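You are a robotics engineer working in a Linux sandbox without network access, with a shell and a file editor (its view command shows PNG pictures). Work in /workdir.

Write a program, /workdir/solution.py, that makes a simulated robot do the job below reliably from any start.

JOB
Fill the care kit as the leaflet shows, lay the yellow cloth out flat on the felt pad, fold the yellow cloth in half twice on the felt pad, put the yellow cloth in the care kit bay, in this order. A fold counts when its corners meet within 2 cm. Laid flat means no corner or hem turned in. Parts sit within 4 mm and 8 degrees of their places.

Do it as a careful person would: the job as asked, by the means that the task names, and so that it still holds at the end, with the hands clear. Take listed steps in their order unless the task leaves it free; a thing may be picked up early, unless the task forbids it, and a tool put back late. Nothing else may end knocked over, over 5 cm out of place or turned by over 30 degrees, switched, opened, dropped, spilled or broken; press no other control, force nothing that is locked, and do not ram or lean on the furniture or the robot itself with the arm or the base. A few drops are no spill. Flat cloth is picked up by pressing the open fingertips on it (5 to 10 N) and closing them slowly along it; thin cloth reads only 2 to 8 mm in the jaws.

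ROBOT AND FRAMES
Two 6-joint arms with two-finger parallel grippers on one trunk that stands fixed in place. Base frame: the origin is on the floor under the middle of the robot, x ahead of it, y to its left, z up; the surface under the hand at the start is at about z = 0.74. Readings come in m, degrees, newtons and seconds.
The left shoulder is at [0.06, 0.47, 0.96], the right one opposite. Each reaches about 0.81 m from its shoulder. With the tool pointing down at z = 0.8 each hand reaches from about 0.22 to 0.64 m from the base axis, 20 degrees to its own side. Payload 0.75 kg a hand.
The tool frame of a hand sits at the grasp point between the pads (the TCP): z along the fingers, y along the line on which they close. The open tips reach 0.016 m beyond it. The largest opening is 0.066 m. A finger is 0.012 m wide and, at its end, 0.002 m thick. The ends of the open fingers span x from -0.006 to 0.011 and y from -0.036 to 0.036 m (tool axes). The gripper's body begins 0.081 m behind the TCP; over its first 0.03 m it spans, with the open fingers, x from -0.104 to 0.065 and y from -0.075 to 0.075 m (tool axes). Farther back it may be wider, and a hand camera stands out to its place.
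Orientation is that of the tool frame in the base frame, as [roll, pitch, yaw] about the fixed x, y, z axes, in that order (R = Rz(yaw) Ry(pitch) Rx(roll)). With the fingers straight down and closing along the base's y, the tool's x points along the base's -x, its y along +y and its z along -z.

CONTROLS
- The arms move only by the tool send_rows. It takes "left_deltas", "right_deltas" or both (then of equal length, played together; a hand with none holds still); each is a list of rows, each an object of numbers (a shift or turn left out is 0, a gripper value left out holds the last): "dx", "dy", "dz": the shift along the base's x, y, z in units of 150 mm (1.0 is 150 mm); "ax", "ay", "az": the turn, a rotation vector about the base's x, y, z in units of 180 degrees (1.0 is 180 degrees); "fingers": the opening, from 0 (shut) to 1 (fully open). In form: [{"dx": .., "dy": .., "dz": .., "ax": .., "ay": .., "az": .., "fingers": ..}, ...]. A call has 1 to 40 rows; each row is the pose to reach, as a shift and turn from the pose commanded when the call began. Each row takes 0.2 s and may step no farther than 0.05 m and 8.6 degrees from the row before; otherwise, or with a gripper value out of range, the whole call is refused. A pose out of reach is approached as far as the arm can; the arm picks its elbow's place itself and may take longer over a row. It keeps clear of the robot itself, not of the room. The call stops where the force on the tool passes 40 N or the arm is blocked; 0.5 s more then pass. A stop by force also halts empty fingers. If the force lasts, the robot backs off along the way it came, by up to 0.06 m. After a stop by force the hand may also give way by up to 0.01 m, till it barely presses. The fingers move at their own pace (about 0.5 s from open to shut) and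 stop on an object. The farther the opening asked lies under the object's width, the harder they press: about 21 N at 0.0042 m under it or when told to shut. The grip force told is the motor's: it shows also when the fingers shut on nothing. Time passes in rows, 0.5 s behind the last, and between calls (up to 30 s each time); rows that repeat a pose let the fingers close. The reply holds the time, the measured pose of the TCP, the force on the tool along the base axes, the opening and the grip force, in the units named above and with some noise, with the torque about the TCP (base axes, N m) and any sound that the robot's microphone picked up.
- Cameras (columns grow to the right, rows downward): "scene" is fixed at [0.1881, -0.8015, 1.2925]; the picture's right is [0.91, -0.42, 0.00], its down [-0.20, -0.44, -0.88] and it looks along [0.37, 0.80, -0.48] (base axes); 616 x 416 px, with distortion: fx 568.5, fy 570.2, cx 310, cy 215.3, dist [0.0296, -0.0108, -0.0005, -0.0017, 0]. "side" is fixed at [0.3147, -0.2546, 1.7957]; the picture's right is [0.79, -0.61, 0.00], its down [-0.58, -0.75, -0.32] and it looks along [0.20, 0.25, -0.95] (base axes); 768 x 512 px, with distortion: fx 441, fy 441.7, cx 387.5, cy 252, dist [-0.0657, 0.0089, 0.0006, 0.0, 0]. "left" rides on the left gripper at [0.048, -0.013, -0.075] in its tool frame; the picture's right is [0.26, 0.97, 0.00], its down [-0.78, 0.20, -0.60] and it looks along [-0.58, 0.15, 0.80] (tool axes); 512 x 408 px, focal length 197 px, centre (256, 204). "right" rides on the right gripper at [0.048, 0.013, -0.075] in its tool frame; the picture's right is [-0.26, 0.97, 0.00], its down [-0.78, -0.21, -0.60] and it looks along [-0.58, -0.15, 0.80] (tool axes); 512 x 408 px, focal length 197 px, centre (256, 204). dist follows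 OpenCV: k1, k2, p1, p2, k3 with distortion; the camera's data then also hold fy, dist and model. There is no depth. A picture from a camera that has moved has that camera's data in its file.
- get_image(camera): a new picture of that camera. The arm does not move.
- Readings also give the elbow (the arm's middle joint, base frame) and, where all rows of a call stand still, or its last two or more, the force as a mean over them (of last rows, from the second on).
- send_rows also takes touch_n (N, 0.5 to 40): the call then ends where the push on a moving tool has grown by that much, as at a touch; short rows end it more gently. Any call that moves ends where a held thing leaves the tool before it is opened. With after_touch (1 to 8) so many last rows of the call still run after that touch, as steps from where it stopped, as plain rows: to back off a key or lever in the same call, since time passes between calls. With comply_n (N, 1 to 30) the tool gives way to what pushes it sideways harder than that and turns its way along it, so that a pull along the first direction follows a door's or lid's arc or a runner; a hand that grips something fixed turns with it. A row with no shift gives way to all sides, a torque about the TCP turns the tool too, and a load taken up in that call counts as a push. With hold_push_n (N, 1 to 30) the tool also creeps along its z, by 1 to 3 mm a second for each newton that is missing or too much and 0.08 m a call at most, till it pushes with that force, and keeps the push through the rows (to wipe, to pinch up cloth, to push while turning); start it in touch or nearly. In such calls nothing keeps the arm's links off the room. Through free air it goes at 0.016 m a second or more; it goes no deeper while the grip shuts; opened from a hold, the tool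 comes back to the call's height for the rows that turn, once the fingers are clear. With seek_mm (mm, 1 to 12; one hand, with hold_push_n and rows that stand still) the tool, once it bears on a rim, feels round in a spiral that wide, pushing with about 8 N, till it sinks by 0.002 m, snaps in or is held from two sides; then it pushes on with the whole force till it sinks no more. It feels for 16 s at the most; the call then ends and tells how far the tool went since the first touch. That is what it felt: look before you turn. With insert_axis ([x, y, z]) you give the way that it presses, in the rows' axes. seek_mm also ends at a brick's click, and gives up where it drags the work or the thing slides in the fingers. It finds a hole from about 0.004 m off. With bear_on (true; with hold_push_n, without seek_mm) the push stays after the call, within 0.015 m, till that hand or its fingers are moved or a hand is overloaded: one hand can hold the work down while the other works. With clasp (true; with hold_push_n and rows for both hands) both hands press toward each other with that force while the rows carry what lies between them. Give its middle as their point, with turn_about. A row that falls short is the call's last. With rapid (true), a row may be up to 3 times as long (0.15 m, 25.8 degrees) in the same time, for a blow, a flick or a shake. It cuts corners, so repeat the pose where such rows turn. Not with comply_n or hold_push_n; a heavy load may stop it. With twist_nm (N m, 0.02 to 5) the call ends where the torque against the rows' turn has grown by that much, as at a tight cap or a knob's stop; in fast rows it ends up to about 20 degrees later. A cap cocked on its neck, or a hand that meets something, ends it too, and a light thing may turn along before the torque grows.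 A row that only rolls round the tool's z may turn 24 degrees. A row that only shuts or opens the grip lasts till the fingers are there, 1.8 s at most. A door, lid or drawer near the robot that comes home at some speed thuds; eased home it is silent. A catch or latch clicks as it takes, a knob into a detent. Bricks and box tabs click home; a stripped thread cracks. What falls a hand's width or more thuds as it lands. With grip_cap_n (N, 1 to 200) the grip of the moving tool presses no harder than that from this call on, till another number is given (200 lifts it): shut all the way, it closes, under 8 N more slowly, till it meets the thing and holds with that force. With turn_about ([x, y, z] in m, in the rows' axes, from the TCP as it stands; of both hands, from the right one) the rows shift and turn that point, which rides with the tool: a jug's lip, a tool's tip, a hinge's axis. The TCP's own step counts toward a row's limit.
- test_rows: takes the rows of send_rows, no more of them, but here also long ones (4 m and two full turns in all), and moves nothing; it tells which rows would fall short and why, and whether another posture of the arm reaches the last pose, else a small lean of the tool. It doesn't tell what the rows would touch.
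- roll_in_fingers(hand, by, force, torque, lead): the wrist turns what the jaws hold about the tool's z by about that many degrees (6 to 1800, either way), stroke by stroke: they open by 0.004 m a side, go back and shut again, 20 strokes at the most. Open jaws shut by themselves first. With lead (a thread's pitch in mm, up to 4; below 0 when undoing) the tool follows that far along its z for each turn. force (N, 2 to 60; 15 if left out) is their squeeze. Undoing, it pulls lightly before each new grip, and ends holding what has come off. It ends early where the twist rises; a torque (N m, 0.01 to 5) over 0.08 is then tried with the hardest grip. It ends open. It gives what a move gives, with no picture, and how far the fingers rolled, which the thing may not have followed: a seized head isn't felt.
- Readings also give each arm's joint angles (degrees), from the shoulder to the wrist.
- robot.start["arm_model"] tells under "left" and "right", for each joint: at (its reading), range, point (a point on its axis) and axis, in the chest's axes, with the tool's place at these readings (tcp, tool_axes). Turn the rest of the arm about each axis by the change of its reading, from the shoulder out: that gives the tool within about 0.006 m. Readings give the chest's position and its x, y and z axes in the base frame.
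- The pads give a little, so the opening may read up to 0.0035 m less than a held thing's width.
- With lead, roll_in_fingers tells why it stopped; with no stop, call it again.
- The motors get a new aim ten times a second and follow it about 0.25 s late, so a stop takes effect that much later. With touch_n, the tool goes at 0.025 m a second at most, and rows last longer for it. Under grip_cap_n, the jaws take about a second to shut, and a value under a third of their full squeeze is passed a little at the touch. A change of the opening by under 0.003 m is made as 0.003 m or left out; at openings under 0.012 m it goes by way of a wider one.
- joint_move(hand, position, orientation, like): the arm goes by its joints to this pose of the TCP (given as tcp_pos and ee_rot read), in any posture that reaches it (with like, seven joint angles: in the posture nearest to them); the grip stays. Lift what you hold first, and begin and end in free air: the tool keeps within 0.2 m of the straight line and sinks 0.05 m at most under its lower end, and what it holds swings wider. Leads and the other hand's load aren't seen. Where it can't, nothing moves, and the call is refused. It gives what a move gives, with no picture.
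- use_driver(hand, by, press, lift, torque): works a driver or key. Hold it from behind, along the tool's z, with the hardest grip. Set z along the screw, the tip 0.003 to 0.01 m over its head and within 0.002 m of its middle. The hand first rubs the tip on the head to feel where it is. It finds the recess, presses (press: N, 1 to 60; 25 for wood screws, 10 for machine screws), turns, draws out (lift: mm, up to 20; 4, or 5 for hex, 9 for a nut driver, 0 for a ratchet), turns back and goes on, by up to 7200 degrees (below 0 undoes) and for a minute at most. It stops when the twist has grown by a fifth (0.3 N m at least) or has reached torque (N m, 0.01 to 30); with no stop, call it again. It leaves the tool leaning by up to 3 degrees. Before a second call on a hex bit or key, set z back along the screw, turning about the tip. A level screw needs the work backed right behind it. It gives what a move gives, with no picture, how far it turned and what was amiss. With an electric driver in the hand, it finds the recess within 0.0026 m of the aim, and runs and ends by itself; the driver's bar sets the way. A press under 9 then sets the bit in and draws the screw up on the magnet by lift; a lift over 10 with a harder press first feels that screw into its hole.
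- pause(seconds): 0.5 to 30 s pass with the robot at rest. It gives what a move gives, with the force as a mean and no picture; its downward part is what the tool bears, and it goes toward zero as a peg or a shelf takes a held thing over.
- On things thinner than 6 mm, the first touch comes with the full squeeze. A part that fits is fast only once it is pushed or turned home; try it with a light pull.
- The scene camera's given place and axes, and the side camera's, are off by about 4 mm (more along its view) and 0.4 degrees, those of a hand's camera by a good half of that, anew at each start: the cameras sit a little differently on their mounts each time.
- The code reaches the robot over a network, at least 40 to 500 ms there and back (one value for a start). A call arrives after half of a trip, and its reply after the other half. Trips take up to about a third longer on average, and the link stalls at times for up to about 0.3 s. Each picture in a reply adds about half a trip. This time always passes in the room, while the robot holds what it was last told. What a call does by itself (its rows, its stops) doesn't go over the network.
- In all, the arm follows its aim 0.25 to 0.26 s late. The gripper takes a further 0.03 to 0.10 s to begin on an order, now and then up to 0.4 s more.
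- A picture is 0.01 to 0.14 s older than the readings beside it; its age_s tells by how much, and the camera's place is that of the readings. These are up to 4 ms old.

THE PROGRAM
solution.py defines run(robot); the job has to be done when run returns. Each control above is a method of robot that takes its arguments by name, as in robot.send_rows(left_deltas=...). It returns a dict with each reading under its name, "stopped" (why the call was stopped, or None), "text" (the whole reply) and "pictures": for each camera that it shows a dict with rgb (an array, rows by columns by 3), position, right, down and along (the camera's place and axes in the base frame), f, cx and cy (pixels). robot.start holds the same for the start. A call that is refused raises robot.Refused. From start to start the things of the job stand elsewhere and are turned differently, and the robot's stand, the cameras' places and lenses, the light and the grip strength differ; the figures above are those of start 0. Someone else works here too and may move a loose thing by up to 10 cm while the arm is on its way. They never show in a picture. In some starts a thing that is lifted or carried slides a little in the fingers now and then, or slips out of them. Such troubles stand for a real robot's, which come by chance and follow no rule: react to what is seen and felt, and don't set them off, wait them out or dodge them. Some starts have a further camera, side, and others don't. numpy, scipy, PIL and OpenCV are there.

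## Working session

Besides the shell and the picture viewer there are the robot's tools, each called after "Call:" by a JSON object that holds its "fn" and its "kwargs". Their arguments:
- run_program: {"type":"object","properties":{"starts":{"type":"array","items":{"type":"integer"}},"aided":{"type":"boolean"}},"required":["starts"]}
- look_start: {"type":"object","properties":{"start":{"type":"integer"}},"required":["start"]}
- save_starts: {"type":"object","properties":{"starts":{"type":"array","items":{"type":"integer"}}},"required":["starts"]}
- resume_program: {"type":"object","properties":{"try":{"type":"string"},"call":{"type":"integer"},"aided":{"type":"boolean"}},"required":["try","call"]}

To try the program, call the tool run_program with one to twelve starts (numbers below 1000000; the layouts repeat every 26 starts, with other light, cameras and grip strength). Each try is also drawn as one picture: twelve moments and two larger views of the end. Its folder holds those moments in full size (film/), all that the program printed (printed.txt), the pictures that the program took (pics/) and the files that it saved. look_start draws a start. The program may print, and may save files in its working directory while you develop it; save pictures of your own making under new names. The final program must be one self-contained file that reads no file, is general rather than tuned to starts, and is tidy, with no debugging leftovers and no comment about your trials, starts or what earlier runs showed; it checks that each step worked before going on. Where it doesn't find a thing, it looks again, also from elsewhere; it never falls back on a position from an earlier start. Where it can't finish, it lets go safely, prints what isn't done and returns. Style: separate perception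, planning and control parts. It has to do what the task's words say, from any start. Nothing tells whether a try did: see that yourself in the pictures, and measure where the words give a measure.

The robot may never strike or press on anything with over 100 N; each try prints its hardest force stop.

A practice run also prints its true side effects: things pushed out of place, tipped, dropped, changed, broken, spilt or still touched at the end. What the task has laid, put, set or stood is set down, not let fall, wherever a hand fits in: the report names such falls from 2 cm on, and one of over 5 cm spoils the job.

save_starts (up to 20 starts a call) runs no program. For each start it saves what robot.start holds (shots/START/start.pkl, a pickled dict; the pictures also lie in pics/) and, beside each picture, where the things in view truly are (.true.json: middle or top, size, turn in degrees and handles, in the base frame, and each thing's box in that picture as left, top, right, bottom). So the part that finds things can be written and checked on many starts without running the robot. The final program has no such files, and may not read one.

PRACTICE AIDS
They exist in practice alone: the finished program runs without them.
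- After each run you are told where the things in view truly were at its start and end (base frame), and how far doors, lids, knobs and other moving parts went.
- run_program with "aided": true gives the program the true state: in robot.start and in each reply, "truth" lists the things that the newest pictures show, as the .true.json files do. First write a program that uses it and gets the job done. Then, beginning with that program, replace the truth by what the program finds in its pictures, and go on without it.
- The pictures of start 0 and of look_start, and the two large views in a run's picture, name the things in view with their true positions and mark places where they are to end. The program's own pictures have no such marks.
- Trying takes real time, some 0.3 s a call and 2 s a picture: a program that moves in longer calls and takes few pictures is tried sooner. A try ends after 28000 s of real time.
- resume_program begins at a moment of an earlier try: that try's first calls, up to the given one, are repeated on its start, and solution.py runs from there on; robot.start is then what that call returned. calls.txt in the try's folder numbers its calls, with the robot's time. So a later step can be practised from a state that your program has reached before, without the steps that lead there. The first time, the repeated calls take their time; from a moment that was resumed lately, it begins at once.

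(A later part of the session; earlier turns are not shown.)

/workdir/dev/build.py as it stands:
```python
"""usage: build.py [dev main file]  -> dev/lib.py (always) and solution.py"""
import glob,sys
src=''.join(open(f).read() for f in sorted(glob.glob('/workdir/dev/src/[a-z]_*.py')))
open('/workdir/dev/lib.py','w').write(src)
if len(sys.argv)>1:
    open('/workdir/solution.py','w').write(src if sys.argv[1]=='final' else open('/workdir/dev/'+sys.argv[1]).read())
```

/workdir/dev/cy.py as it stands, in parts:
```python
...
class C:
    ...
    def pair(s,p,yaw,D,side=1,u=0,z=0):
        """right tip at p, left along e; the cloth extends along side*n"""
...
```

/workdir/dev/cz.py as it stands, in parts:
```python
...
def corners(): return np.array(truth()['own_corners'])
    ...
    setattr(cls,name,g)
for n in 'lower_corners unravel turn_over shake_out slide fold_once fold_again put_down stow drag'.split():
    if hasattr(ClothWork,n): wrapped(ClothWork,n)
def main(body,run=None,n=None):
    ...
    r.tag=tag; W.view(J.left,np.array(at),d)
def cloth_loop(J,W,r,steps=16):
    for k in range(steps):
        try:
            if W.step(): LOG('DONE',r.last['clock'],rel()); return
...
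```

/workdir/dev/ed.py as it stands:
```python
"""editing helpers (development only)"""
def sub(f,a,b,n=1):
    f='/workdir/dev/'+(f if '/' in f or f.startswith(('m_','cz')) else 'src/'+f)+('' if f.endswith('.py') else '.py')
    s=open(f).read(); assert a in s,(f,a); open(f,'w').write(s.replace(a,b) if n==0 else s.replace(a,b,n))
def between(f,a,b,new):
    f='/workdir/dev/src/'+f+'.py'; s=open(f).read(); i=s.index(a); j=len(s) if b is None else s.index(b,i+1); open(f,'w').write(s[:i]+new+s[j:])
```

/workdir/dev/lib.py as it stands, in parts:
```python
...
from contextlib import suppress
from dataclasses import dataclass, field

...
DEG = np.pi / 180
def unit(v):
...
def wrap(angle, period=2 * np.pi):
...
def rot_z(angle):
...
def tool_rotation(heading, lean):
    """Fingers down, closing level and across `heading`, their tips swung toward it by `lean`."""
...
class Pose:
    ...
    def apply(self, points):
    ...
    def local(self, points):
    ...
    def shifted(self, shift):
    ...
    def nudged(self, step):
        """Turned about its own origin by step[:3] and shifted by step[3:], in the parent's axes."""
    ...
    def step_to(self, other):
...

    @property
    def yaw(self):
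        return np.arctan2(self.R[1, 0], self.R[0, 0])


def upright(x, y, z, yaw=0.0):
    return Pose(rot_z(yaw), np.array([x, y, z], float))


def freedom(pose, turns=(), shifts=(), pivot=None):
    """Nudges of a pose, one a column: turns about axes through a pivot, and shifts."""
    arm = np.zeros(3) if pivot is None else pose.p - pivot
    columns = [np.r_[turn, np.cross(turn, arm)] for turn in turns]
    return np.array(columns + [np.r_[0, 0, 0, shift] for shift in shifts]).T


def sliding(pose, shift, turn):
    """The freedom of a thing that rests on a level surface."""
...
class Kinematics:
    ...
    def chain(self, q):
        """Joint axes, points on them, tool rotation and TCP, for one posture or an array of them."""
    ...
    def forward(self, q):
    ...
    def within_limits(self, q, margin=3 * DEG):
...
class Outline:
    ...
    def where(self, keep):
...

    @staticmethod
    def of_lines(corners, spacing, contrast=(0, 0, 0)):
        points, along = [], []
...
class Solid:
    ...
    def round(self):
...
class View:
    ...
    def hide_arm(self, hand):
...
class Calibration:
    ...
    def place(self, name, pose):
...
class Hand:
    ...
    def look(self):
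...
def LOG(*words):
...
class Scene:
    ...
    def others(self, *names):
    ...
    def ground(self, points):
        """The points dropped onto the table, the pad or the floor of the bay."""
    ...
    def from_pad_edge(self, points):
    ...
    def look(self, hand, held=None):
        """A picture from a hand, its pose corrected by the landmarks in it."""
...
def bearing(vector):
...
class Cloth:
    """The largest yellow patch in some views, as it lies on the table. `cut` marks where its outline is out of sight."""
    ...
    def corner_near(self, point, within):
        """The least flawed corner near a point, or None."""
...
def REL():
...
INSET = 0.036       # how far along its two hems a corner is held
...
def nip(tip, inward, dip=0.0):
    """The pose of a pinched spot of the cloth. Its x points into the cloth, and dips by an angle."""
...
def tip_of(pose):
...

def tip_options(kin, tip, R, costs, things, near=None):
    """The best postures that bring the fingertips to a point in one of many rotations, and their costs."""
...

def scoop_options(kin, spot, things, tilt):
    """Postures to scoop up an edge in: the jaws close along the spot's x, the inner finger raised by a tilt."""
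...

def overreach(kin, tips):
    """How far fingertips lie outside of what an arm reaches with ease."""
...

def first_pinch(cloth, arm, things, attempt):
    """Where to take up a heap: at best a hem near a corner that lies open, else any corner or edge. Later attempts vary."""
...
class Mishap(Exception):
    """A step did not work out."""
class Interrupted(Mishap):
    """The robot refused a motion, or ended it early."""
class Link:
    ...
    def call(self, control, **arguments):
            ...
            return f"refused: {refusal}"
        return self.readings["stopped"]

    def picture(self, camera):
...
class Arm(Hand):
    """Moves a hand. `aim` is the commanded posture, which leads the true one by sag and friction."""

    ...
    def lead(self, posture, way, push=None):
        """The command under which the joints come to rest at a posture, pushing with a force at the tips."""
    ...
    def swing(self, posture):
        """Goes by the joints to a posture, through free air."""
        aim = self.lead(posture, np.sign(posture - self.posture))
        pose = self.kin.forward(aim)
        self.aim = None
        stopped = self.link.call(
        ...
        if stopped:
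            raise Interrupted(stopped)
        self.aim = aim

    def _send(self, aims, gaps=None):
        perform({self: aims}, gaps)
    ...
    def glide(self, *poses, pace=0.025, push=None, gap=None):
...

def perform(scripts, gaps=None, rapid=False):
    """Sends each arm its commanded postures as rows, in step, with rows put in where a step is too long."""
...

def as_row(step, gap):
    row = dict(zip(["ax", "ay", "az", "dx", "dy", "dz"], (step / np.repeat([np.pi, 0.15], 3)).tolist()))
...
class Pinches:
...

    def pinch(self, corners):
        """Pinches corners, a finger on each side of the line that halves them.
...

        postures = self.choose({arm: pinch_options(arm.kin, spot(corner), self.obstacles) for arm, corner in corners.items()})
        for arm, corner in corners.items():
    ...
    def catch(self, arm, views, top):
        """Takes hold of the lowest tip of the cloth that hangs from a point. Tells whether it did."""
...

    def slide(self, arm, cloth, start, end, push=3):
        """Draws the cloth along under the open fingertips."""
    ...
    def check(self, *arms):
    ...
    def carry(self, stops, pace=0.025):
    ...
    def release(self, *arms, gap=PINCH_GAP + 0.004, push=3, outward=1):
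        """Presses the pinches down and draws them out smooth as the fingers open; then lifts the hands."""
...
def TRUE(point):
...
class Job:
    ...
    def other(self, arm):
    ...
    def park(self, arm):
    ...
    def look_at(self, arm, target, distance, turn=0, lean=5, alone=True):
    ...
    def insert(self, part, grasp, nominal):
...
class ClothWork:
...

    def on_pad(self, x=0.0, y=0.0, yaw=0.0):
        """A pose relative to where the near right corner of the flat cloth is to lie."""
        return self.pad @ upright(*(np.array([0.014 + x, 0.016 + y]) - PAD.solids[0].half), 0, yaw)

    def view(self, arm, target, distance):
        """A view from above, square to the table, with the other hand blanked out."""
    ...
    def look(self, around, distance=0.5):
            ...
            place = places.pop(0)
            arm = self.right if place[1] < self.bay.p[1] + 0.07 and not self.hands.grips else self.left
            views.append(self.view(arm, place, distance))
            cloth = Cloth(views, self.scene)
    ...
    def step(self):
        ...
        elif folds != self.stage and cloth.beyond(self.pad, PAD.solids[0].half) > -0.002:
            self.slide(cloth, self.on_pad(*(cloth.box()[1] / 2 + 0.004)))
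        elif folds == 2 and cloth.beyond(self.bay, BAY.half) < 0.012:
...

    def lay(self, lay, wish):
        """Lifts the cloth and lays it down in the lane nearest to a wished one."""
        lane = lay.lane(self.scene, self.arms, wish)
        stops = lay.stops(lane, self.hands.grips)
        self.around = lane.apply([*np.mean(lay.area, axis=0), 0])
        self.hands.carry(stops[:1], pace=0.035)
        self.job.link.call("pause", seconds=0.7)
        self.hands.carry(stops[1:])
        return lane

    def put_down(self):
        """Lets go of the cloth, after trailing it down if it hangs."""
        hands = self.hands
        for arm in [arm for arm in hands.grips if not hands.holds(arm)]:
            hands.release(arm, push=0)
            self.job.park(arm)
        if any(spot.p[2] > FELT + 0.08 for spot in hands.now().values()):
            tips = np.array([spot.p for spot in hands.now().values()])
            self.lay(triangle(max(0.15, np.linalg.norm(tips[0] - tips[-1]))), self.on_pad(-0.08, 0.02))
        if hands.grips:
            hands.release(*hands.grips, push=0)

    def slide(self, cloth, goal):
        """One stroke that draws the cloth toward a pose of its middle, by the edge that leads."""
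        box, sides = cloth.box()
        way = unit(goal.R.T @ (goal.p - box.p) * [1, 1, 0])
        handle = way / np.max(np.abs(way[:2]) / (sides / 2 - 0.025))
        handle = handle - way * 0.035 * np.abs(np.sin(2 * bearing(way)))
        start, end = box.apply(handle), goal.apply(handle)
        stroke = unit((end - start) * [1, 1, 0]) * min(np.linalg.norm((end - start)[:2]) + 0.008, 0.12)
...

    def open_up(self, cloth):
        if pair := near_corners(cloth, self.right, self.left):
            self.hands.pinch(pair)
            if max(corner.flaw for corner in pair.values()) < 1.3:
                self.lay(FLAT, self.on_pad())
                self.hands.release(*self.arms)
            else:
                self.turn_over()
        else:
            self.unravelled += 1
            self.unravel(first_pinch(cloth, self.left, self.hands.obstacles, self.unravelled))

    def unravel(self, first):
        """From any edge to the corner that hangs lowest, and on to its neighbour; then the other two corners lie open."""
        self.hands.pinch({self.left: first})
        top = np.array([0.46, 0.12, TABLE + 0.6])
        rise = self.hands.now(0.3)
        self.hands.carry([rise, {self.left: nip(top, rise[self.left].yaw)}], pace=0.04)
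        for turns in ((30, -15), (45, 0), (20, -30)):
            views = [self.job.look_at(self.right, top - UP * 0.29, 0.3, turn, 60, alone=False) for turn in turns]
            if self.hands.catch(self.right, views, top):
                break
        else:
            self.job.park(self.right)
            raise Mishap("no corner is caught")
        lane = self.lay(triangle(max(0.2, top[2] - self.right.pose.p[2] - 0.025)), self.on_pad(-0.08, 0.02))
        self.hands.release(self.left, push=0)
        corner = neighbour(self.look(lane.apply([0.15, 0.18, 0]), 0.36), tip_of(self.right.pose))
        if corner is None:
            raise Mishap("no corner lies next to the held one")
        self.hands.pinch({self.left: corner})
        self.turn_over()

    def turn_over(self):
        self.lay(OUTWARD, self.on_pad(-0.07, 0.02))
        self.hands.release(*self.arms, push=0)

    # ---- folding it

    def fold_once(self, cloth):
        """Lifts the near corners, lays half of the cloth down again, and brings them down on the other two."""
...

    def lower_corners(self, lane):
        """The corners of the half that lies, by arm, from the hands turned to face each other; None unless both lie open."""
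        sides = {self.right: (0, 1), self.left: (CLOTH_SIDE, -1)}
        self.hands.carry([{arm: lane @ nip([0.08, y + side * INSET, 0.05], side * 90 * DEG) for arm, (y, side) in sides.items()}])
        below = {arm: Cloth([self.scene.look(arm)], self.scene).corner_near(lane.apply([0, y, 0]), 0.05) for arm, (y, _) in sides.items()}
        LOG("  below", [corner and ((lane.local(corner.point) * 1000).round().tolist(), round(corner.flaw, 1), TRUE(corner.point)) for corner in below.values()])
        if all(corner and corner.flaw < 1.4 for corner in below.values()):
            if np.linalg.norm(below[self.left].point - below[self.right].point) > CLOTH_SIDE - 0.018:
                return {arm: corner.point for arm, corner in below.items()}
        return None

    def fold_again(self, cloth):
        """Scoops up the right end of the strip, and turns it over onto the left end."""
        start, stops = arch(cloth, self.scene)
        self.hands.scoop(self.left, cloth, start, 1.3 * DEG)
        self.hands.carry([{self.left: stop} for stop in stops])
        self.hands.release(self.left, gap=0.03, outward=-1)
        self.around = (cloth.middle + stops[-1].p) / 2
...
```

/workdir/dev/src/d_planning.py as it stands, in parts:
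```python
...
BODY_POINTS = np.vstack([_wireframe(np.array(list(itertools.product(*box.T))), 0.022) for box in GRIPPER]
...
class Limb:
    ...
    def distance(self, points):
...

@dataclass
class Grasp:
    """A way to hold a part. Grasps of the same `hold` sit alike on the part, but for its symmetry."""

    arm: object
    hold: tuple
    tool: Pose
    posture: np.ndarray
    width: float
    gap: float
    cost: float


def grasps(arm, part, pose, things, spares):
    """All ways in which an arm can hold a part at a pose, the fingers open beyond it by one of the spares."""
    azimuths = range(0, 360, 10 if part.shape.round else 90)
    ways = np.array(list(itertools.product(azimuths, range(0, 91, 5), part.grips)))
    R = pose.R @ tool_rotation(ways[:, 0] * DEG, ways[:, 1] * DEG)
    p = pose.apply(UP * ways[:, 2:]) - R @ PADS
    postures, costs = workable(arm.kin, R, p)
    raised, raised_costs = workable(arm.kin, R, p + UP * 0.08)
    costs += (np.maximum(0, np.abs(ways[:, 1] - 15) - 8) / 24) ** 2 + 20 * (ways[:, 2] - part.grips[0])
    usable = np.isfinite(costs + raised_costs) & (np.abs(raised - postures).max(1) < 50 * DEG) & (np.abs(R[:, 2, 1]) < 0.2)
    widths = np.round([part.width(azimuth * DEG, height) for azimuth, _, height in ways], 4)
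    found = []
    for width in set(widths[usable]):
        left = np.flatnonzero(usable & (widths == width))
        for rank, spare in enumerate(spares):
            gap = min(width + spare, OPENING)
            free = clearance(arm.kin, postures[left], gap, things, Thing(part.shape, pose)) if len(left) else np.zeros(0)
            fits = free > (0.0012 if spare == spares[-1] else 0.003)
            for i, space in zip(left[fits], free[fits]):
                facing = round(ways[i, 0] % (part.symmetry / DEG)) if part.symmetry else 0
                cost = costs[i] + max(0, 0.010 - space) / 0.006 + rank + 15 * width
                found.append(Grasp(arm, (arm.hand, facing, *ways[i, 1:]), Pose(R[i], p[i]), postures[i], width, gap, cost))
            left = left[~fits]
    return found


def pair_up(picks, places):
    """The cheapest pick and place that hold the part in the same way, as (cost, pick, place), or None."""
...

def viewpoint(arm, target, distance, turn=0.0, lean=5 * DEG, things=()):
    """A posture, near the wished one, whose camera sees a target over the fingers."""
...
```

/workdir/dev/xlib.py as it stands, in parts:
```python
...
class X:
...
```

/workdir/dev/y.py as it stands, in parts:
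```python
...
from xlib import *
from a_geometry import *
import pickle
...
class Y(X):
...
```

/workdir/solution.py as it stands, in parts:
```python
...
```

View /workdir/runs/093_start6/film.png

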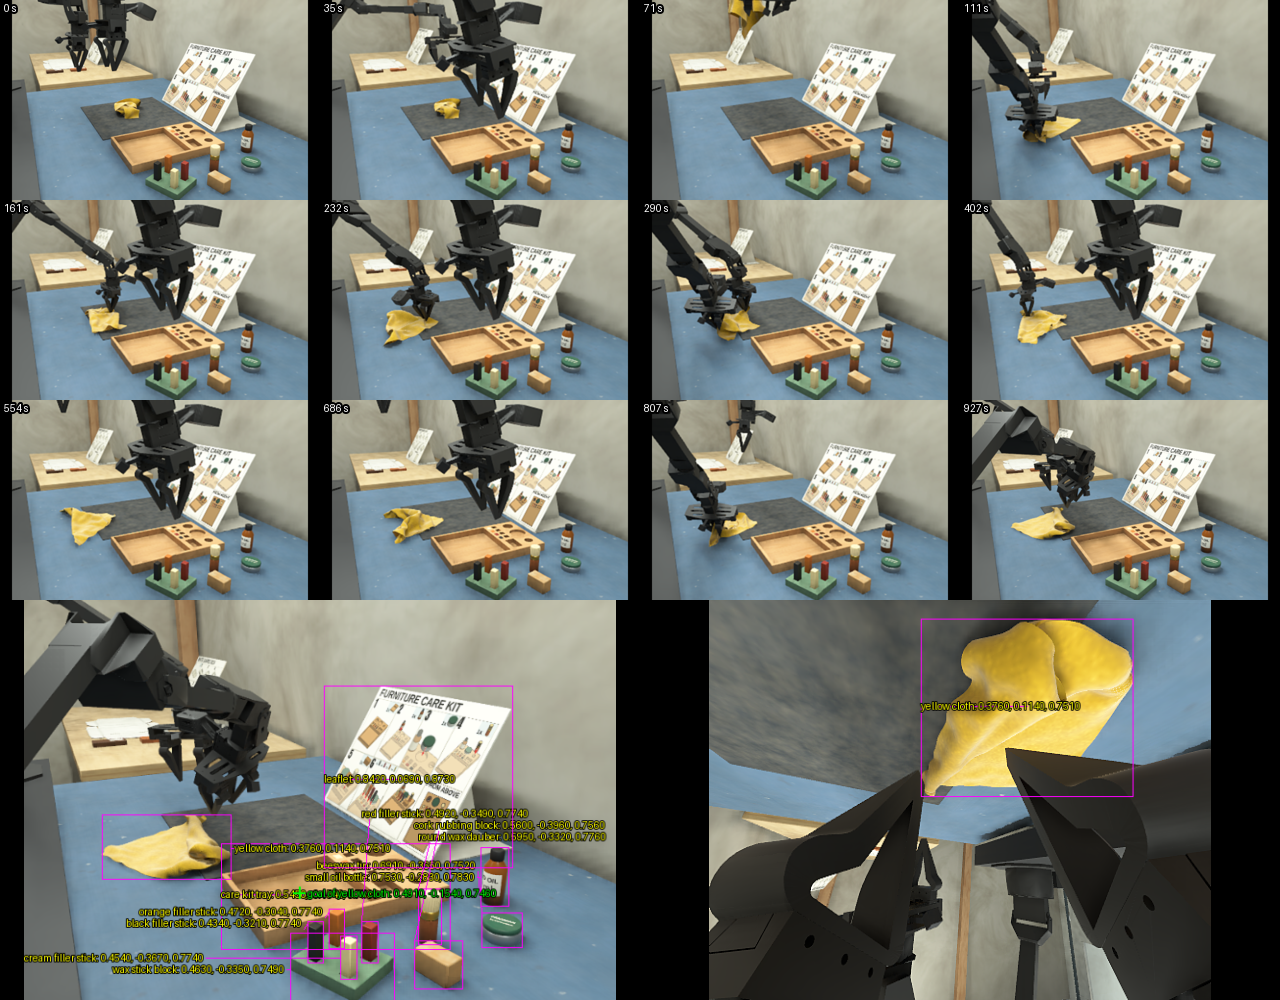

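```bash
cd /workdir/dev; cat > /tmp/e1.py <<'E'
from ed import *
# ---- control: rows subdivided between poses
between('e_control','def perform(','def as_row','''def perform(scripts, gaps=None):
    """Sends each arm its commanded postures as rows, in step, with rows put in where a step is too long."""
    arms = list(scripts)
    origins = [arm.aim or arm.kin.forward(arm.lead(arm.posture, 0)) for arm in arms]
    rows, last = [], origins
    for postures, gap in zip(zip(*scripts.values()), gaps or itertools.repeat(None)):
        aims = [arm.kin.forward(posture) for arm, posture in zip(arms, postures)]
        steps = np.array([a.step_to(b) for a, b in zip(last, aims)])
        count = int((np.linalg.norm(steps.reshape(-1, 2, 3), axis=2) / [7.5 * DEG, 0.044]).max()) + 1
        rows += [([aim.nudged(step * (i + 1) / count) for aim, step in zip(last, steps)], gap) for i in range(count)]
        last = aims
    for first in range(0, len(rows), 40):
        batch, deltas = rows[first:first + 40], {}
        for i, arm in enumerate(arms):
            arm.aim = None
            deltas[arm.hand + "_deltas"] = [as_row(origins[i].step_to(aims[i]), gap) for aims, gap in batch]
        if stopped := arms[0].link.call("send_rows", **deltas):
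            raise Interrupted(stopped)
        origins = batch[-1][0]
        for arm, aim in zip(arms, origins):
            arm.aim = aim


''')
sub('e_control','''        aim = self.lead(posture, np.sign(posture - self.posture))
        pose = self.kin.forward(aim)
        self.aim = None''','''        aim = self.lead(posture, np.sign(posture - self.posture))
        pose, self.aim = self.kin.forward(aim), None''')
sub('e_control','''            raise Interrupted(stopped)
        self.aim = aim

    def _send''','''            raise Interrupted(stopped)
        self.aim = pose

    def _send''')
sub('e_control','`aim` is the commanded posture, which','`aim` is the commanded pose, which')
sub('e_control','''        return self.readings["stopped"]
''','''        if self.readings["stopped"]: LOG("  STOPPED", self.readings["stopped"][:70])
        return self.readings["stopped"]
''')
# ---- planning
between('d_zcloth','def tip_options','def scoop_options','''def tip_options(kin, tip, R, costs, things, near=None, turn=0.0):
    """The best postures that bring the fingertips to a point in one of many rotations, and their costs.

    They are near to a given posture, and leave room for a later turn about the vertical."""
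    postures, span = kin.postures(R, tip - R @ TIPS)
    postures = postures[:, 0]
    roll = np.maximum(np.abs(postures[:, 5]), np.abs(postures[:, 5] - kin.side * turn))
    costs = costs + (np.maximum(0, span - 0.58) / 0.012) ** 2 + (postures[:, 3] / (60 * DEG)) ** 2
    costs += (np.maximum(0, 25 * DEG - postures[:, 4]) / (10 * DEG)) ** 2 + (roll / (110 * DEG)) ** 4
    if near is not None:
        costs += (((postures - near)[:, 3:] / (50 * DEG)) ** 2).sum(1)
    usable = np.flatnonzero(kin.within_limits(postures) & (span < 0.598) & (postures[:, 4] > 6 * DEG))
    best = usable[np.argsort(costs[usable])[:300]]
    _, joints, R, tcp = kin.chain(postures[best])
    body = room(BODY_POINTS @ R.swapaxes(-1, -2) + tcp[:, None], things).min(1)
    forearm = room(np.linspace(joints[:, 2], joints[:, 3], 8, axis=1), things).min(1) - FOREARM_RADIUS
    space = np.minimum(body, forearm)
    costs = costs[best] + (np.maximum(0, 0.02 - space) / 0.006) ** 2
    return postures[best][space > 0.005], costs[space > 0.005]


def pinch_options(kin, spot, things, turn=0.0):
    """Postures to pinch or press a spot in: the jaws close level and about across its x."""
    skew, lean, back = np.array(list(itertools.product(range(-45, 46, 5), range(-40, 56, 2), (0, 180)))).T
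    R = tool_rotation(spot.yaw + (skew + back) * DEG, lean * DEG)
    return tip_options(kin, spot.p, R, (skew / 14) ** 2 + (lean / 25) ** 2 + back / 120, things, turn=turn)


''')
sub('d_zcloth','''def overreach(kin''','''def halfway(start, end):
    """A stop between two stops of both hands: well over the table, and with the hands as far apart."""
    tips = np.array([[stop[arm].p for arm in end] for stop in (start, end)])
    across = tips[:, 1] - tips[:, 0]
    half = unit(across.sum(0)) * np.linalg.norm(across, axis=1).min() / 2
    middle = np.maximum(tips.mean((0, 1)), [0, -np.inf, FELT + 0.22])
    return {arm: Pose(start[arm].nudged(start[arm].step_to(end[arm]) / 2).R, middle + side * half) for arm, side in zip(end, (-1, 1))}


def overreach(kin''')
between('d_zcloth','@dataclass\nclass Lay','def first_pinch','''@dataclass
class Lay:
    """A way to lay the cloth down, in the frame of a lane.

    The hands pass in step through `path`, as x and height, to either side of the lane's x. The cloth will run
    from the right one in the direction `splay`, and from the left one in its mirror image. The corners `area`
    are to lie on the bare top, and `corners` tells which hand is to pinch the cloth next, and where.
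    In these points, y counts in half sides of the cloth."""

    path: list
    splay: float
    area: list
    corners: dict = field(default_factory=dict)
    turns: range = range(-20, 21, 5)

    def stops(self, lane, arms, span):
        sides = {arm: np.sign(arm.kin.shoulder[1]) for arm in arms}
        return [{arm: lane @ nip([x, side * span / 2, height], -side * self.splay * DEG) for arm, side in sides.items()}
                for x, height in self.path]

    def lane(self, scene, arms, span, wish):
        """The lane nearest to a wished one in which the arms reach and the cloth has room."""
        offsets = np.arange(-0.26, 0.13, 0.01)
        ways = np.array(list(itertools.product(offsets, offsets, np.array(self.turns) * DEG)))
        R, p = rot_z(ways[:, 2]) @ wish.R, wish.p + ways * [1, 1, 0]

        def placed(points):
            return np.array(points, float) @ R.swapaxes(-1, -2) + p[:, None]

        def flat(points):
            return np.c_[points, np.zeros(len(points))] * [1, span / 2 + INSET, 0]

        costs, tall = ((ways / [0.06, 0.06, 8 * DEG]) ** 2).sum(1), scene.others("pad", "tray")
        for arm in arms:
            tips = placed([stop[arm].p for stop in self.stops(upright(0, 0, 0), arms, span)])
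            costs += (overreach(arm.kin, tips).max(1) / 0.002) ** 2
            costs += sum((np.maximum(0, 0.045 - thing.distance(tips[:, -2:]).min(1)) / 0.003) ** 2 for thing in tall)
            if arm.hand in self.corners:
                corner = placed(flat([self.corners[arm.hand]]))[:, 0]
                costs += ((overreach(arm.kin, corner + [0.02, 0, 0])) / 0.005) ** 2
                costs += (np.maximum(0, 0.04 - scene.from_pad_edge(corner)) / 0.012) ** 2
        area = flat(self.area)
        area = placed(np.linspace(area, np.roll(area, 1, 0), 6, endpoint=False).reshape(-1, 3))
        from_tray = (np.abs(scene.things["tray"].pose.local(area)[..., :2]) - TRAY.solids[0].half).max(-1).min(1)
        costs += (np.maximum(0, 0.025 - from_tray) / 0.008) ** 2
        costs += sum((np.maximum(0, 0.025 - thing.distance(area + UP * 0.03).min(1)) / 0.003) ** 2 for thing in tall)
        costs += (np.maximum(0, scene.table_edge + 0.015 - area[..., 0].min(1)) / 0.008) ** 2
        best = np.argmin(costs)
        LOG("lane", p[best].round(3), round(bearing(R[best][:, 0]) / DEG), round(costs[best], 1))
        return Pose(R[best], scene.ground(p[best]))


def _across(near, far):
    return [(near, -1), (far, -1), (far, 1), (near, 1)]


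_NEAR_CORNERS = {"right": (INSET, -0.75), "left": (INSET, 0.75)}
_AWAY = [(-0.075, 0.29), (-0.075, 0.25), (-0.01, 0.215), (0.13, 0.09)]
# From any two points far apart: a corner comes to point away from the robot.
TRIANGLE = Lay([(0.27, 0.27), (0.27, 0.22), (0.20, 0.18), (0.04, 0.035), (0, 0.012)], 60, [(0, -1), (0.22, 0), (0, 1)], {"left": (0.15, 0)})
# With a corner in the left hand: its neighbour lands open where the right hand reaches it.
SLANT = Lay(_AWAY + [(0.13, 0.05)], 135, [(-0.01, 1), (-0.01, 0.4), (0.1, 0.4), (0.25, 1)], {"right": (INSET, 0.75)}, range(-15, 21, 5))
# From two neighbouring corners: the other two land open, toward the robot.
OUTWARD = Lay(_AWAY + [(0.13, 0.015)], 135, _across(-0.01, 0.18), _NEAR_CORNERS)
FLAT = Lay([(0.335, 0.29), (0.335, 0.25), (0.265, 0.215), (0.08, 0.035), (INSET, 0.007)], 45, _across(0, 0.31))
HALF = Lay([(-0.05, 0.29), (-0.05, 0.25), (0.02, 0.215), (0.135, 0.085), (0.12, 0.095)], 45, _across(0, 0.15), _NEAR_CORNERS)


def near_corners(cloth, right_arm, left_arm):
    """Two corners, one for each arm, that lie a side apart with the cloth spread beyond them; or None."""
    pairs = []
    for right, left in itertools.permutations(cloth.corners, 2):
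        across = left.point - right.point
        onward = unit(np.cross(across, UP))
        spread = cloth.area / CLOTH_SIDE ** 2 > (0.5 if max(right.flaw, left.flaw) < 1.3 else 0.8)
        if (0.86 < np.linalg.norm(across) / CLOTH_SIDE < 1.05 and across[1] > 0.15 and spread
                and min(right.flaw, left.flaw) < 1.3 and ((cloth.outline - right.point) @ onward).min() > -0.035
                and max(overreach(right_arm.kin, right.point + 0.03 * right.inward), overreach(left_arm.kin, left.point)) < 0.015):
            pairs.append({right_arm: right, left_arm: left})
    return min(pairs, key=lambda pair: sum(min(corner.flaw, 5) for corner in pair.values()), default=None)


def apex(cloth, lane, held):
    """The most promising corner that points along a lane, far from a held point."""
    options = [corner for corner in cloth.corners if corner.flaw < 2.6 and np.linalg.norm(corner.point - held) > 0.15
               and corner.inward @ lane.R[:, 0] < -0.3]
    return min(options, default=cloth.tip(lane.R[:, 0]), key=lambda corner: max(corner.flaw, 0.8) - min(corner.lengths.min(), 0.08) / 0.06
               - min(np.linalg.norm(corner.point - held), 0.26) / 0.1)


def neighbour(cloth, held):
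    """The open corner from which a whole hem runs to a held one, with the cloth on its right; or None."""
    options = [corner for corner in cloth.corners if corner.flaw < 1.5 and 0.2 < np.linalg.norm(corner.point - held) < 0.285
               and abs(wrap(bearing(held - corner.point) - bearing(corner.inward) - 38 * DEG)) < 25 * DEG]
    return min(options, key=lambda corner: corner.flaw, default=None)


''')
# ---- control of the pinches
sub('e_zcloth','def pinch(self, corners):','def pinch(self, corners, turn=0.0):')
sub('e_zcloth','pinch_options(arm.kin, spot(corner), self.obstacles)','pinch_options(arm.kin, spot(corner), self.obstacles, turn)')
sub('e_zcloth','''    @staticmethod
    def holds(arm)''','''    @property
    def span(self):
        return np.linalg.norm(np.ptp([spot.p for spot in self.now().values()], axis=0))

    def stretch(self, arm, other):
        """Draws one hand away from the other till the cloth holds it back. Tells how far apart they may be."""
        for _ in range(8):
            before, away = self.span, unit(tip_of(arm.pose) - tip_of(other.pose))
            arm.glide(arm.pose.shifted(away * 0.022), pace=0.011)
            LOG("  stretch", round(before, 4), round(self.span - before, 4))
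            self.check(arm, other)
            if self.span < before + 0.014:
                break
        return self.span - 0.008

    @staticmethod
    def holds(arm)''')
# ---- the job
between('g_cloth','    def on_pad','    def view','''    def on_pad(self, x=0.0, y=0.0, yaw=0.0):
        """A pose relative to where the middle of the flat cloth's near hem is to lie."""
        return self.pad @ upright(*(np.array([0.014 + x, 0.016 + CLOTH_SIDE / 2 + y]) - PAD.solids[0].half), 0, yaw)

''')
sub('g_cloth','''            arm = self.right if place[1] < self.bay.p[1] + 0.07 and not self.hands.grips else self.left
''','''            arm = self.right if place[1] < self.bay.p[1] + 0.07 else self.left
            arm = self.job.other(arm) if arm in self.hands.grips else arm
''')
sub('g_cloth','self.slide(cloth, self.on_pad(*(cloth.box()[1] / 2 + 0.004)))','self.slide(cloth, self.on_pad(*((cloth.box()[1] - [0, CLOTH_SIDE]) / 2 + 0.004)))')
between('g_cloth','    def lay(self','    def slide','''    def lay(self, lay, wish):
        """Lifts the cloth, draws it taut, and lays it down in the lane nearest to a wished one."""
        hands = self.hands
        span = np.clip(hands.span - 0.005, 0.12, 0.3)
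        lane = lay.lane(self.scene, self.arms, span, wish)
        self.around = lane.apply([np.mean(lay.area, axis=0)[0], 0, 0])
        top = lay.stops(lane, hands.grips, span)[0]
        if len(hands.grips) == 2:
            hands.carry([halfway(hands.now(), top), top], pace=0.035)
            span = hands.stretch(self.left, self.right)
            lane = lay.lane(self.scene, self.arms, span, wish)
        stops = lay.stops(lane, hands.grips, span)
        hands.carry(stops[:1])
        self.job.link.call("pause", seconds=0.5)
        hands.carry(stops[1:])
        return lane

    def put_down(self):
        """Lets go of the cloth, after trailing it down if it hangs."""
        hands = self.hands
        for arm in [arm for arm in hands.grips if not hands.holds(arm)]:
            hands.release(arm, push=0)
            self.job.park(arm)
        if any(spot.p[2] > FELT + 0.08 for spot in hands.now().values()):
            self.lay(TRIANGLE, self.on_pad(-0.06))
        if hands.grips:
            hands.release(*hands.grips, push=0)

''')
between('g_cloth','    def open_up','    # ---- folding it','''    def open_up(self, cloth):
        if pair := near_corners(cloth, self.right, self.left):
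            self.hands.pinch(pair)
            if max(corner.flaw for corner in pair.values()) < 1.3:
                self.lay_flat()
            else:
                self.lay(OUTWARD, self.on_pad(-0.07, 0.02))
                self.hands.release(*self.arms, push=0)
            return
        self.unravelled += 1
        self.hands.pinch({self.left: first_pinch(cloth, self.left, self.hands.obstacles, self.unravelled)})
        for _ in range(3):
            self.catch_lowest()
            self.take_apex()
            if self.take_neighbour():
                return self.lay_flat()
        raise Mishap("no two neighbouring corners are found")

    def catch_lowest(self):
        """The left hand holds the cloth up, and the right one catches what hangs lowest."""
        top = np.array([0.46, 0.12, TABLE + 0.6])
        self.job.park(self.right)
        rise = self.hands.now(0.3)
        self.hands.carry([rise, {self.left: nip(top, rise[self.left].yaw)}], pace=0.04)
        for turns in ((30, -15), (45, 0), (20, -30)):
            views = [self.job.look_at(self.right, top - UP * 0.29, 0.3, turn, 60, alone=False) for turn in turns]
            if self.hands.catch(self.right, views, top):
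                return
        self.job.park(self.right)
        raise Mishap("no corner is caught")

    def take_apex(self):
        """Lays the cloth down from any two points; the left hand takes the corner that comes to lie open."""
        lane = self.lay(TRIANGLE, self.on_pad(-0.06))
        self.hands.release(self.left, push=0)
        corner = apex(self.look(lane.apply([0.15, 0.03, 0]), 0.36), lane, tip_of(self.right.pose))
        self.hands.pinch({self.left: corner}, turn=135 * DEG)

    def take_neighbour(self):
        """Lays the hem down that hangs from the left hand; the right hand takes its other corner, if it lies open."""
        lane = self.lay(SLANT, self.on_pad(-0.02, -0.12, 45 * DEG))
        self.hands.release(self.right, push=0)
        spot = self.hands.now()[self.left]
        self.hands.carry([{self.left: spot.shifted(lane.R @ [0.11, 0, -0.025])}])
        corner = neighbour(self.look(spot.p - 0.1 * lane.R[:, 0] - 0.05 * UP, 0.28), tip_of(self.left.pose))
        if corner:
            self.hands.pinch({self.right: corner})
        return corner is not None

    def lay_flat(self):
        self.lay(FLAT, self.on_pad())
        self.hands.release(*self.arms)

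''')
between('g_cloth','    def lower_corners','    def fold_again','''    def lower_corners(self, lane):
        """The corners of the half that lies, by arm, as the left hand's camera sees them; None unless both lie open."""
        hands, below = self.hands, {}
        stop = replace(HALF, path=[(0.11, 0.065)]).stops(lane, self.arms, hands.span)[0]
        for arm, side, turn, lean in ((self.right, -1, -90, 48), (self.left, 1, -65, -12)):
            stop[self.left] = Pose(lane.R @ tool_rotation(turn * DEG, lean * DEG) @ hands.grips[self.left].T, stop[self.left].p)
            hands.carry([stop])
            view = self.scene.look(self.left)
            view.hide_arm(self.right)
            below[arm] = Cloth([view], self.scene).corner_near(lane.apply([0, side * CLOTH_SIDE / 2, 0]), 0.05)
        LOG("  below", [corner and ((lane.local(corner.point) * 1000).round().tolist(), round(float(corner.flaw), 1), TRUE(corner.point)) for corner in below.values()])
        if all(corner and corner.flaw < 1.4 for corner in below.values()):
            if np.linalg.norm(below[self.left].point - below[self.right].point) > CLOTH_SIDE - 0.018:
                return {arm: corner.point for arm, corner in below.items()}
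        return None

''')
sub('a_geometry','from dataclasses import dataclass, field','from dataclasses import dataclass, field, replace')
sub('cz',"'lower_corners unravel turn_over shake_out slide fold_once fold_again put_down stow drag'","'lower_corners catch_lowest take_apex take_neighbour lay_flat slide fold_once fold_again put_down stow'")
E
python - < /tmp/e1.py; grep -n "rapid\|\.aim" src/*.py | head -20; sed -n 110,203p src/d_planning.py
```

```text
src/e_control.py:46:        self.aim = None
src/e_control.py:60:        pose, self.aim = self.kin.forward(aim), None
src/e_control.py:66:        self.aim = pose
src/e_control.py:122:    origins = [arm.aim or arm.kin.forward(arm.lead(arm.posture, 0)) for arm in arms]
src/e_control.py:133:            arm.aim = None
src/e_control.py:139:            arm.aim = aim
            free = clearance(arm.kin, postures[left], gap, things, Thing(part.shape, pose)) if len(left) else np.zeros(0)
            fits = free > (0.0012 if spare == spares[-1] else 0.003)
            for i, space in zip(left[fits], free[fits]):
                facing = round(ways[i, 0] % (part.symmetry / DEG)) if part.symmetry else 0
                cost = costs[i] + max(0, 0.010 - space) / 0.006 + rank + 15 * width
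                found.append(Grasp(arm, (arm.hand, facing, *ways[i, 1:]), Pose(R[i], p[i]), postures[i], width, gap, cost))
            left = left[~fits]
    return found


def pair_up(picks, places):
    """The cheapest pick and place that hold the part in the same way, as (cost, pick, place), or None."""
    picks, places = ({grasp.hold: grasp for grasp in sorted(options, key=lambda grasp: -grasp.cost)}
                     for options in (picks, places))
    pairs = [(picks[hold].cost + places[hold].cost, picks[hold], places[hold]) for hold in picks.keys() & places.keys()]
    return min(pairs, key=lambda pair: pair[0], default=None)


PICK_SPARE, PLACE_SPARE = (0.022, 0.010), (0.014, 0.005)


def plan_carry(arms, part, start, goal, things):
    """The next carry of a part toward its goal, as (pick, place, the pose that it is set down in).

    Where no one grasp does for both ends, the part is first stood on a free spot of the table."""
    picks = [grasp for arm in arms for grasp in grasps(arm, part, start, things, PICK_SPARE)]
    places = [grasp for arm in arms for grasp in grasps(arm, part, goal, things, PLACE_SPARE)]
    if not picks or not places:
        return None
    direct = pair_up(picks, places)
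    if direct and direct[0] < 16:
        return direct[1], direct[2], goal
    plans = [(direct[0] - 6, direct[1], direct[2], goal)] if direct else []
    first, second = (min(options, key=lambda grasp: grasp.cost).arm for options in (picks, places))
    spots = np.array(list(itertools.product(np.arange(0.30, 0.68, 0.02), np.arange(-0.46, 0.46, 0.02), [TABLE + 0.002])))
    space = np.min([thing.distance(spots) for thing in things], axis=0) - part.shape.radius
    stretch = np.max([np.linalg.norm(spots - arm.kin.shoulder, axis=1) for arm in (first, second)], axis=0)
    merit = np.where(space > 0.015, np.minimum(space, 0.07) - np.maximum(stretch, 0.55), -np.inf)
    for _ in range(4):
        spot = spots[np.argmax(merit)]
        merit[np.linalg.norm(spots - spot, axis=1) < 0.05] = -np.inf
        for yaw in np.arange(0, max(part.symmetry, 0.1), 22.5 * DEG):
            relay = upright(spot[0], spot[1], TABLE, yaw)
            there = pair_up(picks, grasps(first, part, relay, things, PICK_SPARE))
            onward = there and pair_up(grasps(second, part, relay, things, PICK_SPARE), places)
            if onward:
                plans.append((there[0] + onward[0], there[1], there[2], relay))
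    return min(plans, key=lambda plan: plan[0])[1:] if plans else None


def hover_pose(kin, grasp, things):
    """Where to wait before a grasp: over it, and drawn back as far as lets the camera see the part."""
    for back in (0.04, 0.03, 0.02, 0.01):
        pose = grasp.tool.shifted(UP * (0.03 + 0.04 - back) - back * grasp.tool.R[:, 2])
        posture = kin.inverse(pose, grasp.posture)
        if posture is not None and clearance(kin, posture[None], grasp.gap, things)[0] > 0.006:
            return pose
    return grasp.tool.raised(0.06)


def viewpoint(arm, target, distance, turn=0.0, lean=5 * DEG, things=()):
    """A posture, near the wished one, whose camera sees a target over the fingers."""
    outward = target - arm.kin.shoulder
    ways = np.array(list(itertools.product(np.arange(-120, 121, 10) * DEG, np.arange(-20, 71, 5) * DEG,
                                           distance * np.array([0.8, 0.9, 1, 1.15, 1.3, 1.6, 2]))))
    R = tool_rotation(np.arctan2(outward[1], outward[0]) + ways[:, 0], ways[:, 1])
    sight = arm.mount.R @ unit([0, -0.45, 1])
    p = target - R @ arm.mount.p - (R @ sight) * ways[:, 2:]
    postures, costs = workable(arm.kin, R, p)
    costs = 0.3 * costs + ((ways[:, 0] - turn) / 0.4) ** 2 + ((ways[:, 1] - lean) / 0.25) ** 2
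    costs += (np.log(ways[:, 2] / distance) / 0.15) ** 2
    for i in np.argsort(costs)[:np.isfinite(costs).sum()]:
        if lowest(Pose(R[i], p[i])) > CLEAR_HEIGHT and clearance(arm.kin, postures[i:i + 1], OPENING, things)[0] > 0.025:
            return postures[i]
    return None


def route(kin, start, end, things, held=None):
    """The postures to swing through so that the arm, and what it holds, stay clear of the things."""
    def free(a, b):
        postures = np.linspace(a, b, int(np.abs(b - a).max() / (4 * DEG)) + 3)
        space = clearance(kin, postures, OPENING, things)
        if held:
            _, _, R, tcp = kin.chain(postures)
            load = held.pose.apply(held.shape.corners[::3]) @ R.swapaxes(-1, -2) + tcp[:, None]
            space = np.minimum(space, room(load, things).min(1))
        return space.min() - min(0.015, space[0] - 0.002, space[-1] - 0.002)

    if free(start, end) >= 0:
        return [end]
    lifts = itertools.product(np.arange(0, 31, 6) * DEG, np.arange(-20, 21, 10) * DEG)
    vias = [(start + end) / 2 + [0, -shoulder, elbow, 0, 0, 0] for shoulder, elbow in lifts]
    vias = [via for via in vias if kin.within_limits(via) and via[2] > kin.crook + 15 * DEG]
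    return [max(vias, key=lambda via: min(0, free(start, via), free(via, end))), end]
```

```bash
cd /workdir/dev; cat > /tmp/e2.py <<'E'
from ed import *
sub('d_zcloth','''The cloth will run
    from the right one in the direction `splay`, and from the left one in its mirror image. The corners `area`
    are to lie on the bare top, and `corners` tells which hand is to pinch the cloth next, and where.
    In these points, y counts in half sides of the cloth."""''','''The cloth will run
    from the right and the left one in the directions `splay`. The corners `area` are to lie on the bare top, and
    `corners` tells which hand is to pinch the cloth next, and where. In these points, y counts in half widths."""''')
sub('d_zcloth','    splay: float','    splay: tuple')
sub('d_zcloth','''        sides = {arm: np.sign(arm.kin.shoulder[1]) for arm in arms}
        return [{arm: lane @ nip([x, side * span / 2, height], -side * self.splay * DEG) for arm, side in sides.items()}
                for x, height in self.path]''','''        sides = {arm: int(arm.hand == "left") for arm in arms}
        return [{arm: lane @ nip([x, (side - 0.5) * span, height], self.splay[side] * DEG) for arm, side in sides.items()}
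                for x, height in self.path]''')
sub('d_zcloth','(0, 0.012)], 60,','(0, 0.012)], (60, -60),')
sub('d_zcloth','(0.13, 0.05)], 135,','(0.13, 0.05)], (15, -135),')
sub('d_zcloth','(0.13, 0.015)], 135,','(0.13, 0.015)], (135, -135),')
sub('d_zcloth','(INSET, 0.007)], 45,','(INSET, 0.007)], (45, -45),')
sub('d_zcloth','(0.12, 0.095)], 45,','(0.12, 0.095)], (45, -45),')
sub('cz','''def cloth_loop(J,W,r,steps=16):
    for k in range(steps):
''','''def cloth_loop(J,W,r,steps=16,until=1e9):
    for k in range(steps):
        if r.last['clock']>until: LOG('TIME',lib.REL()); return
''')
E
python - < /tmp/e2.py; cd ..; cat > dev/m_c1.py <<'E'
import sys; sys.path.insert(0,'/workdir/dev')
from cz import *
def body(J,W,r):
    cloth_loop(J,W,r,1)
run=main(body,'083_start5',25)
E
python dev/build.py m_c1.py
```

```text
(no output)
```

Call:
{"fn": "resume_program", "kwargs": {"try": "083_start5", "call": 25, "aided": true}}

```text
start 5: the program ran to its end; ended at 58 s after 16 calls; force stops 0; side effects: none; picture: runs/094_start5/film.png
truly, at the start (base frame, m): care kit tray middle [0.518, -0.095, 0.753], turned -93.0 degrees; small oil bottle middle [0.682, -0.248, 0.783], turned -70.0 degrees; beeswax tin middle [0.628, -0.343, 0.752], turned -80.0 degrees; round wax dauber middle [0.541, -0.276, 0.776], turned -91.0 degrees; cork rubbing block middle [0.523, -0.351, 0.756], turned -86.0 degrees; cream filler stick middle [0.42, -0.332, 0.774], turned -96.0 degrees; orange filler stick middle [0.466, -0.286, 0.774], turned -96.0 degrees; red filler stick middle [0.461, -0.336, 0.774], turned -96.0 degrees; black filler stick middle [0.425, -0.282, 0.774], turned -96.0 degrees; yellow cloth middle [0.54, 0.24, 0.763], its own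 corners [[0.505, 0.229, 0.744], [0.56, 0.159, 0.744], [0.48, 0.21, 0.769], [0.612, 0.332, 0.748]], 20% lying open; felt pad top [0.555, 0.215, 0.743], turned -90.0 degrees; care kit bay top [0.464, -0.092, 0.746], turned -93.0 degrees; wax stick block middle [0.443, -0.309, 0.749], turned -96.0 degrees
truly, at the end (base frame, m): care kit tray middle [0.518, -0.095, 0.753], turned -93.0 degrees; small oil bottle middle [0.682, -0.248, 0.783], turned -70.0 degrees; beeswax tin middle [0.628, -0.343, 0.752], turned -80.0 degrees; round wax dauber middle [0.541, -0.276, 0.776], turned -91.0 degrees; cork rubbing block middle [0.523, -0.351, 0.756], turned -86.0 degrees; cream filler stick middle [0.42, -0.332, 0.774], turned -96.0 degrees; orange filler stick middle [0.466, -0.286, 0.774], turned -96.0 degrees; red filler stick middle [0.461, -0.336, 0.774], turned -96.0 degrees; black filler stick middle [0.425, -0.282, 0.774], turned -96.0 degrees; yellow cloth middle [0.54, 0.242, 0.762], its own corners [[0.505, 0.23, 0.744], [0.56, 0.159, 0.744], [0.476, 0.222, 0.766], [0.616, 0.308, 0.746]], 20% lying open; felt pad top [0.555, 0.215, 0.743], turned -90.0 degrees; care kit bay top [0.464, -0.092, 0.746], turned -93.0 degrees; wax stick block middle [0.443, -0.309, 0.749], turned -96.0 degrees
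real 37 sim 58.0 calls 41 pics 3
```

```bash
cd /workdir; grep -vE "^ +(reg)" $(ls -d runs/* | tail -1)/log.txt | cut -c1-170;  python dev/ss.py last 4 300
```

```text
shape 0.203 [0.42 0.68] 0.72 [1.2, 2.1, 2.3, 2.4] (0.2, [[0, 0, 0], [55, -70, 0], [-25, -19, 25], [107, 103, 4]], [40, 89, 98, 149, 181, 181])
  choose 0.2 [[19.0, 50.0, 69.0, -2.0, 61.0, -69.0]]
  pinch left None [-54, 20, -6] [1.0, -1.0, 3.0] gap 0.0042
  STOPPED stopped in row 3 (left hand): the held thing left the tool; the comman
  stop stopped in row 3 (left hand): the held thing left the tool; the commanded pose is now the measured one [0.0]
MISHAP the cloth is not in the fingers
[36] t=51 put_down
ck 40
ck 41
```

View /workdir/view/a.png

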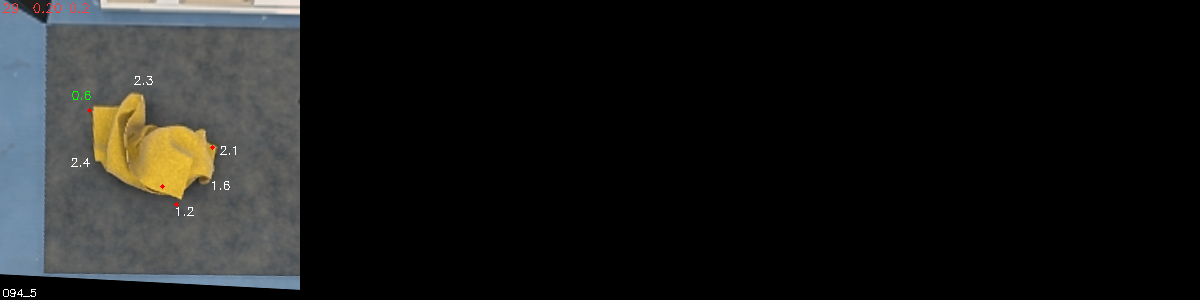

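```bash
cd /workdir; sed -i 's/cloth_loop(J,W,r,1)/cloth_loop(J,W,r,3,100)/' dev/m_c1.py; python dev/build.py m_c1.py
```

```text
(no output)
```

Call:
{"fn": "resume_program", "kwargs": {"try": "083_start5", "call": 25, "aided": true}}

```text
start 5: the program ran to its end; ended at 212 s after 100 calls; force stops 0; side effects: none; picture: runs/095_start5/film.png
truly, at the start (base frame, m): care kit tray middle [0.518, -0.095, 0.753], turned -93.0 degrees; small oil bottle middle [0.682, -0.248, 0.783], turned -70.0 degrees; beeswax tin middle [0.628, -0.343, 0.752], turned -80.0 degrees; round wax dauber middle [0.541, -0.276, 0.776], turned -91.0 degrees; cork rubbing block middle [0.523, -0.351, 0.756], turned -86.0 degrees; cream filler stick middle [0.42, -0.332, 0.774], turned -96.0 degrees; orange filler stick middle [0.466, -0.286, 0.774], turned -96.0 degrees; red filler stick middle [0.461, -0.336, 0.774], turned -96.0 degrees; black filler stick middle [0.425, -0.282, 0.774], turned -96.0 degrees; yellow cloth middle [0.54, 0.24, 0.763], its own corners [[0.505, 0.229, 0.744], [0.56, 0.159, 0.744], [0.48, 0.21, 0.769], [0.612, 0.332, 0.748]], 20% lying open; felt pad top [0.555, 0.215, 0.743], turned -90.0 degrees; care kit bay top [0.464, -0.092, 0.746], turned -93.0 degrees; wax stick block middle [0.443, -0.309, 0.749], turned -96.0 degrees
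truly, at the end (base frame, m): care kit tray middle [0.518, -0.095, 0.753], turned -93.0 degrees; small oil bottle middle [0.682, -0.248, 0.783], turned -70.0 degrees; beeswax tin middle [0.628, -0.343, 0.752], turned -80.0 degrees; round wax dauber middle [0.541, -0.276, 0.776], turned -91.0 degrees; cork rubbing block middle [0.523, -0.351, 0.756], turned -86.0 degrees; cream filler stick middle [0.42, -0.332, 0.774], turned -96.0 degrees; orange filler stick middle [0.466, -0.286, 0.774], turned -96.0 degrees; red filler stick middle [0.461, -0.336, 0.774], turned -96.0 degrees; black filler stick middle [0.425, -0.282, 0.774], turned -96.0 degrees; yellow cloth middle [0.458, 0.164, 0.748], its own corners [[0.527, 0.127, 0.754], [0.591, 0.043, 0.744], [0.32, 0.051, 0.742], [0.362, 0.293, 0.765]], 68% lying open; felt pad top [0.555, 0.215, 0.743], turned -90.0 degrees; care kit bay top [0.464, -0.092, 0.746], turned -93.0 degrees; wax stick block middle [0.443, -0.309, 0.749], turned -96.0 degrees
real 432 sim 211.7 calls 125 pics 17
```

```bash
cd /workdir; grep -vE "^ +(reg)" $(ls -d runs/* | tail -1)/log.txt | cut -c1-150;  python dev/ss.py last 4 300
```

```text
shape 0.204 [0.42 0.68] 0.72 [1.1, 1.9, 2.0, 2.5] (0.2, [[0, 0, 0], [55, -70, 0], [-25, -19, 25], [107, 103, 4]], [40, 89, 98, 149, 181, 181])
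  choose 0.2 [[20.0, 50.0, 69.0, -2.0, 61.0, -68.0]]
  pinch left None [-50, 23, -13] [0.0, -1.0, 3.0] gap 0.0026
[36] t=47 catch_lowest
  choose 2.0 [[65.0, 41.0, 47.0, -70.0, 36.0, 72.0]]
  catch [ 0.011  0.01  -0.223] [ -2. -10.   2.] [-38, -15, -49]
  caught 0.0006 [-30, 23, 47]
  choose 2.1 [[68.0, 43.0, 47.0, -77.0, 55.0, 82.0]]
  catch [ 0.007 -0.03  -0.237] [-0.  0.  0.] [-14, 3, 41]
  caught 0.0 [-14, -1, 39]
  choose 1.9 [[66.0, 42.0, 45.0, -72.0, 43.0, 75.0]]
  catch [ 0.018 -0.005 -0.224] [-1. -2.  0.] [-3, 28, 54]
  caught 0.0013 [-33, 19, 41]
[63] t=93 take_apex
lane [0.335 0.183 0.743] -1 0.0
  stretch 0.226 0.0169
  stretch 0.2429 0.0128
lane [0.335 0.183 0.743] -1 0.0
  choose 1.2 [[39.0, 22.0, 131.0, -26.0, 23.0, -99.0]]
  pinch left 0.6 [20, 7, -4] [3.0, 0.0, 3.0] gap 0.0
  pinch left 0.7 [39, 2, -23] [2.0, -1.0, 3.0] gap 0.0038
[89] t=140 take_neighbour
lane [0.374 0.063 0.743] 44 0.0
  stretch 0.2195 0.0212
  stretch 0.2407 0.021
  stretch 0.2616 0.0205
  stretch 0.2821 0.0194
  stretch 0.3014 0.0179
  stretch 0.3194 0.0134
lane [0.364 0.053 0.743] 44 0.1
  choose 3.6 [[67.0, 66.0, 47.0, -33.0, 35.0, 51.0]]
  pinch right None [-9, -16, -1] [-9.0, 5.0, 2.0] gap 0.0032
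[112] t=182 lay_flat
lane [0.335 0.171 0.743] -6 1.5
  stretch 0.1863 0.0154
  stretch 0.2017 0.0122
lane [0.335 0.181 0.743] -6 1.4
ck 124
TIME (0.68, [[0, 0, 0], [64, -84, -10], [-207, -76, -12], [-165, 166, 11]], [106, 221, 234, 247, 271, 340])
ck 125
```

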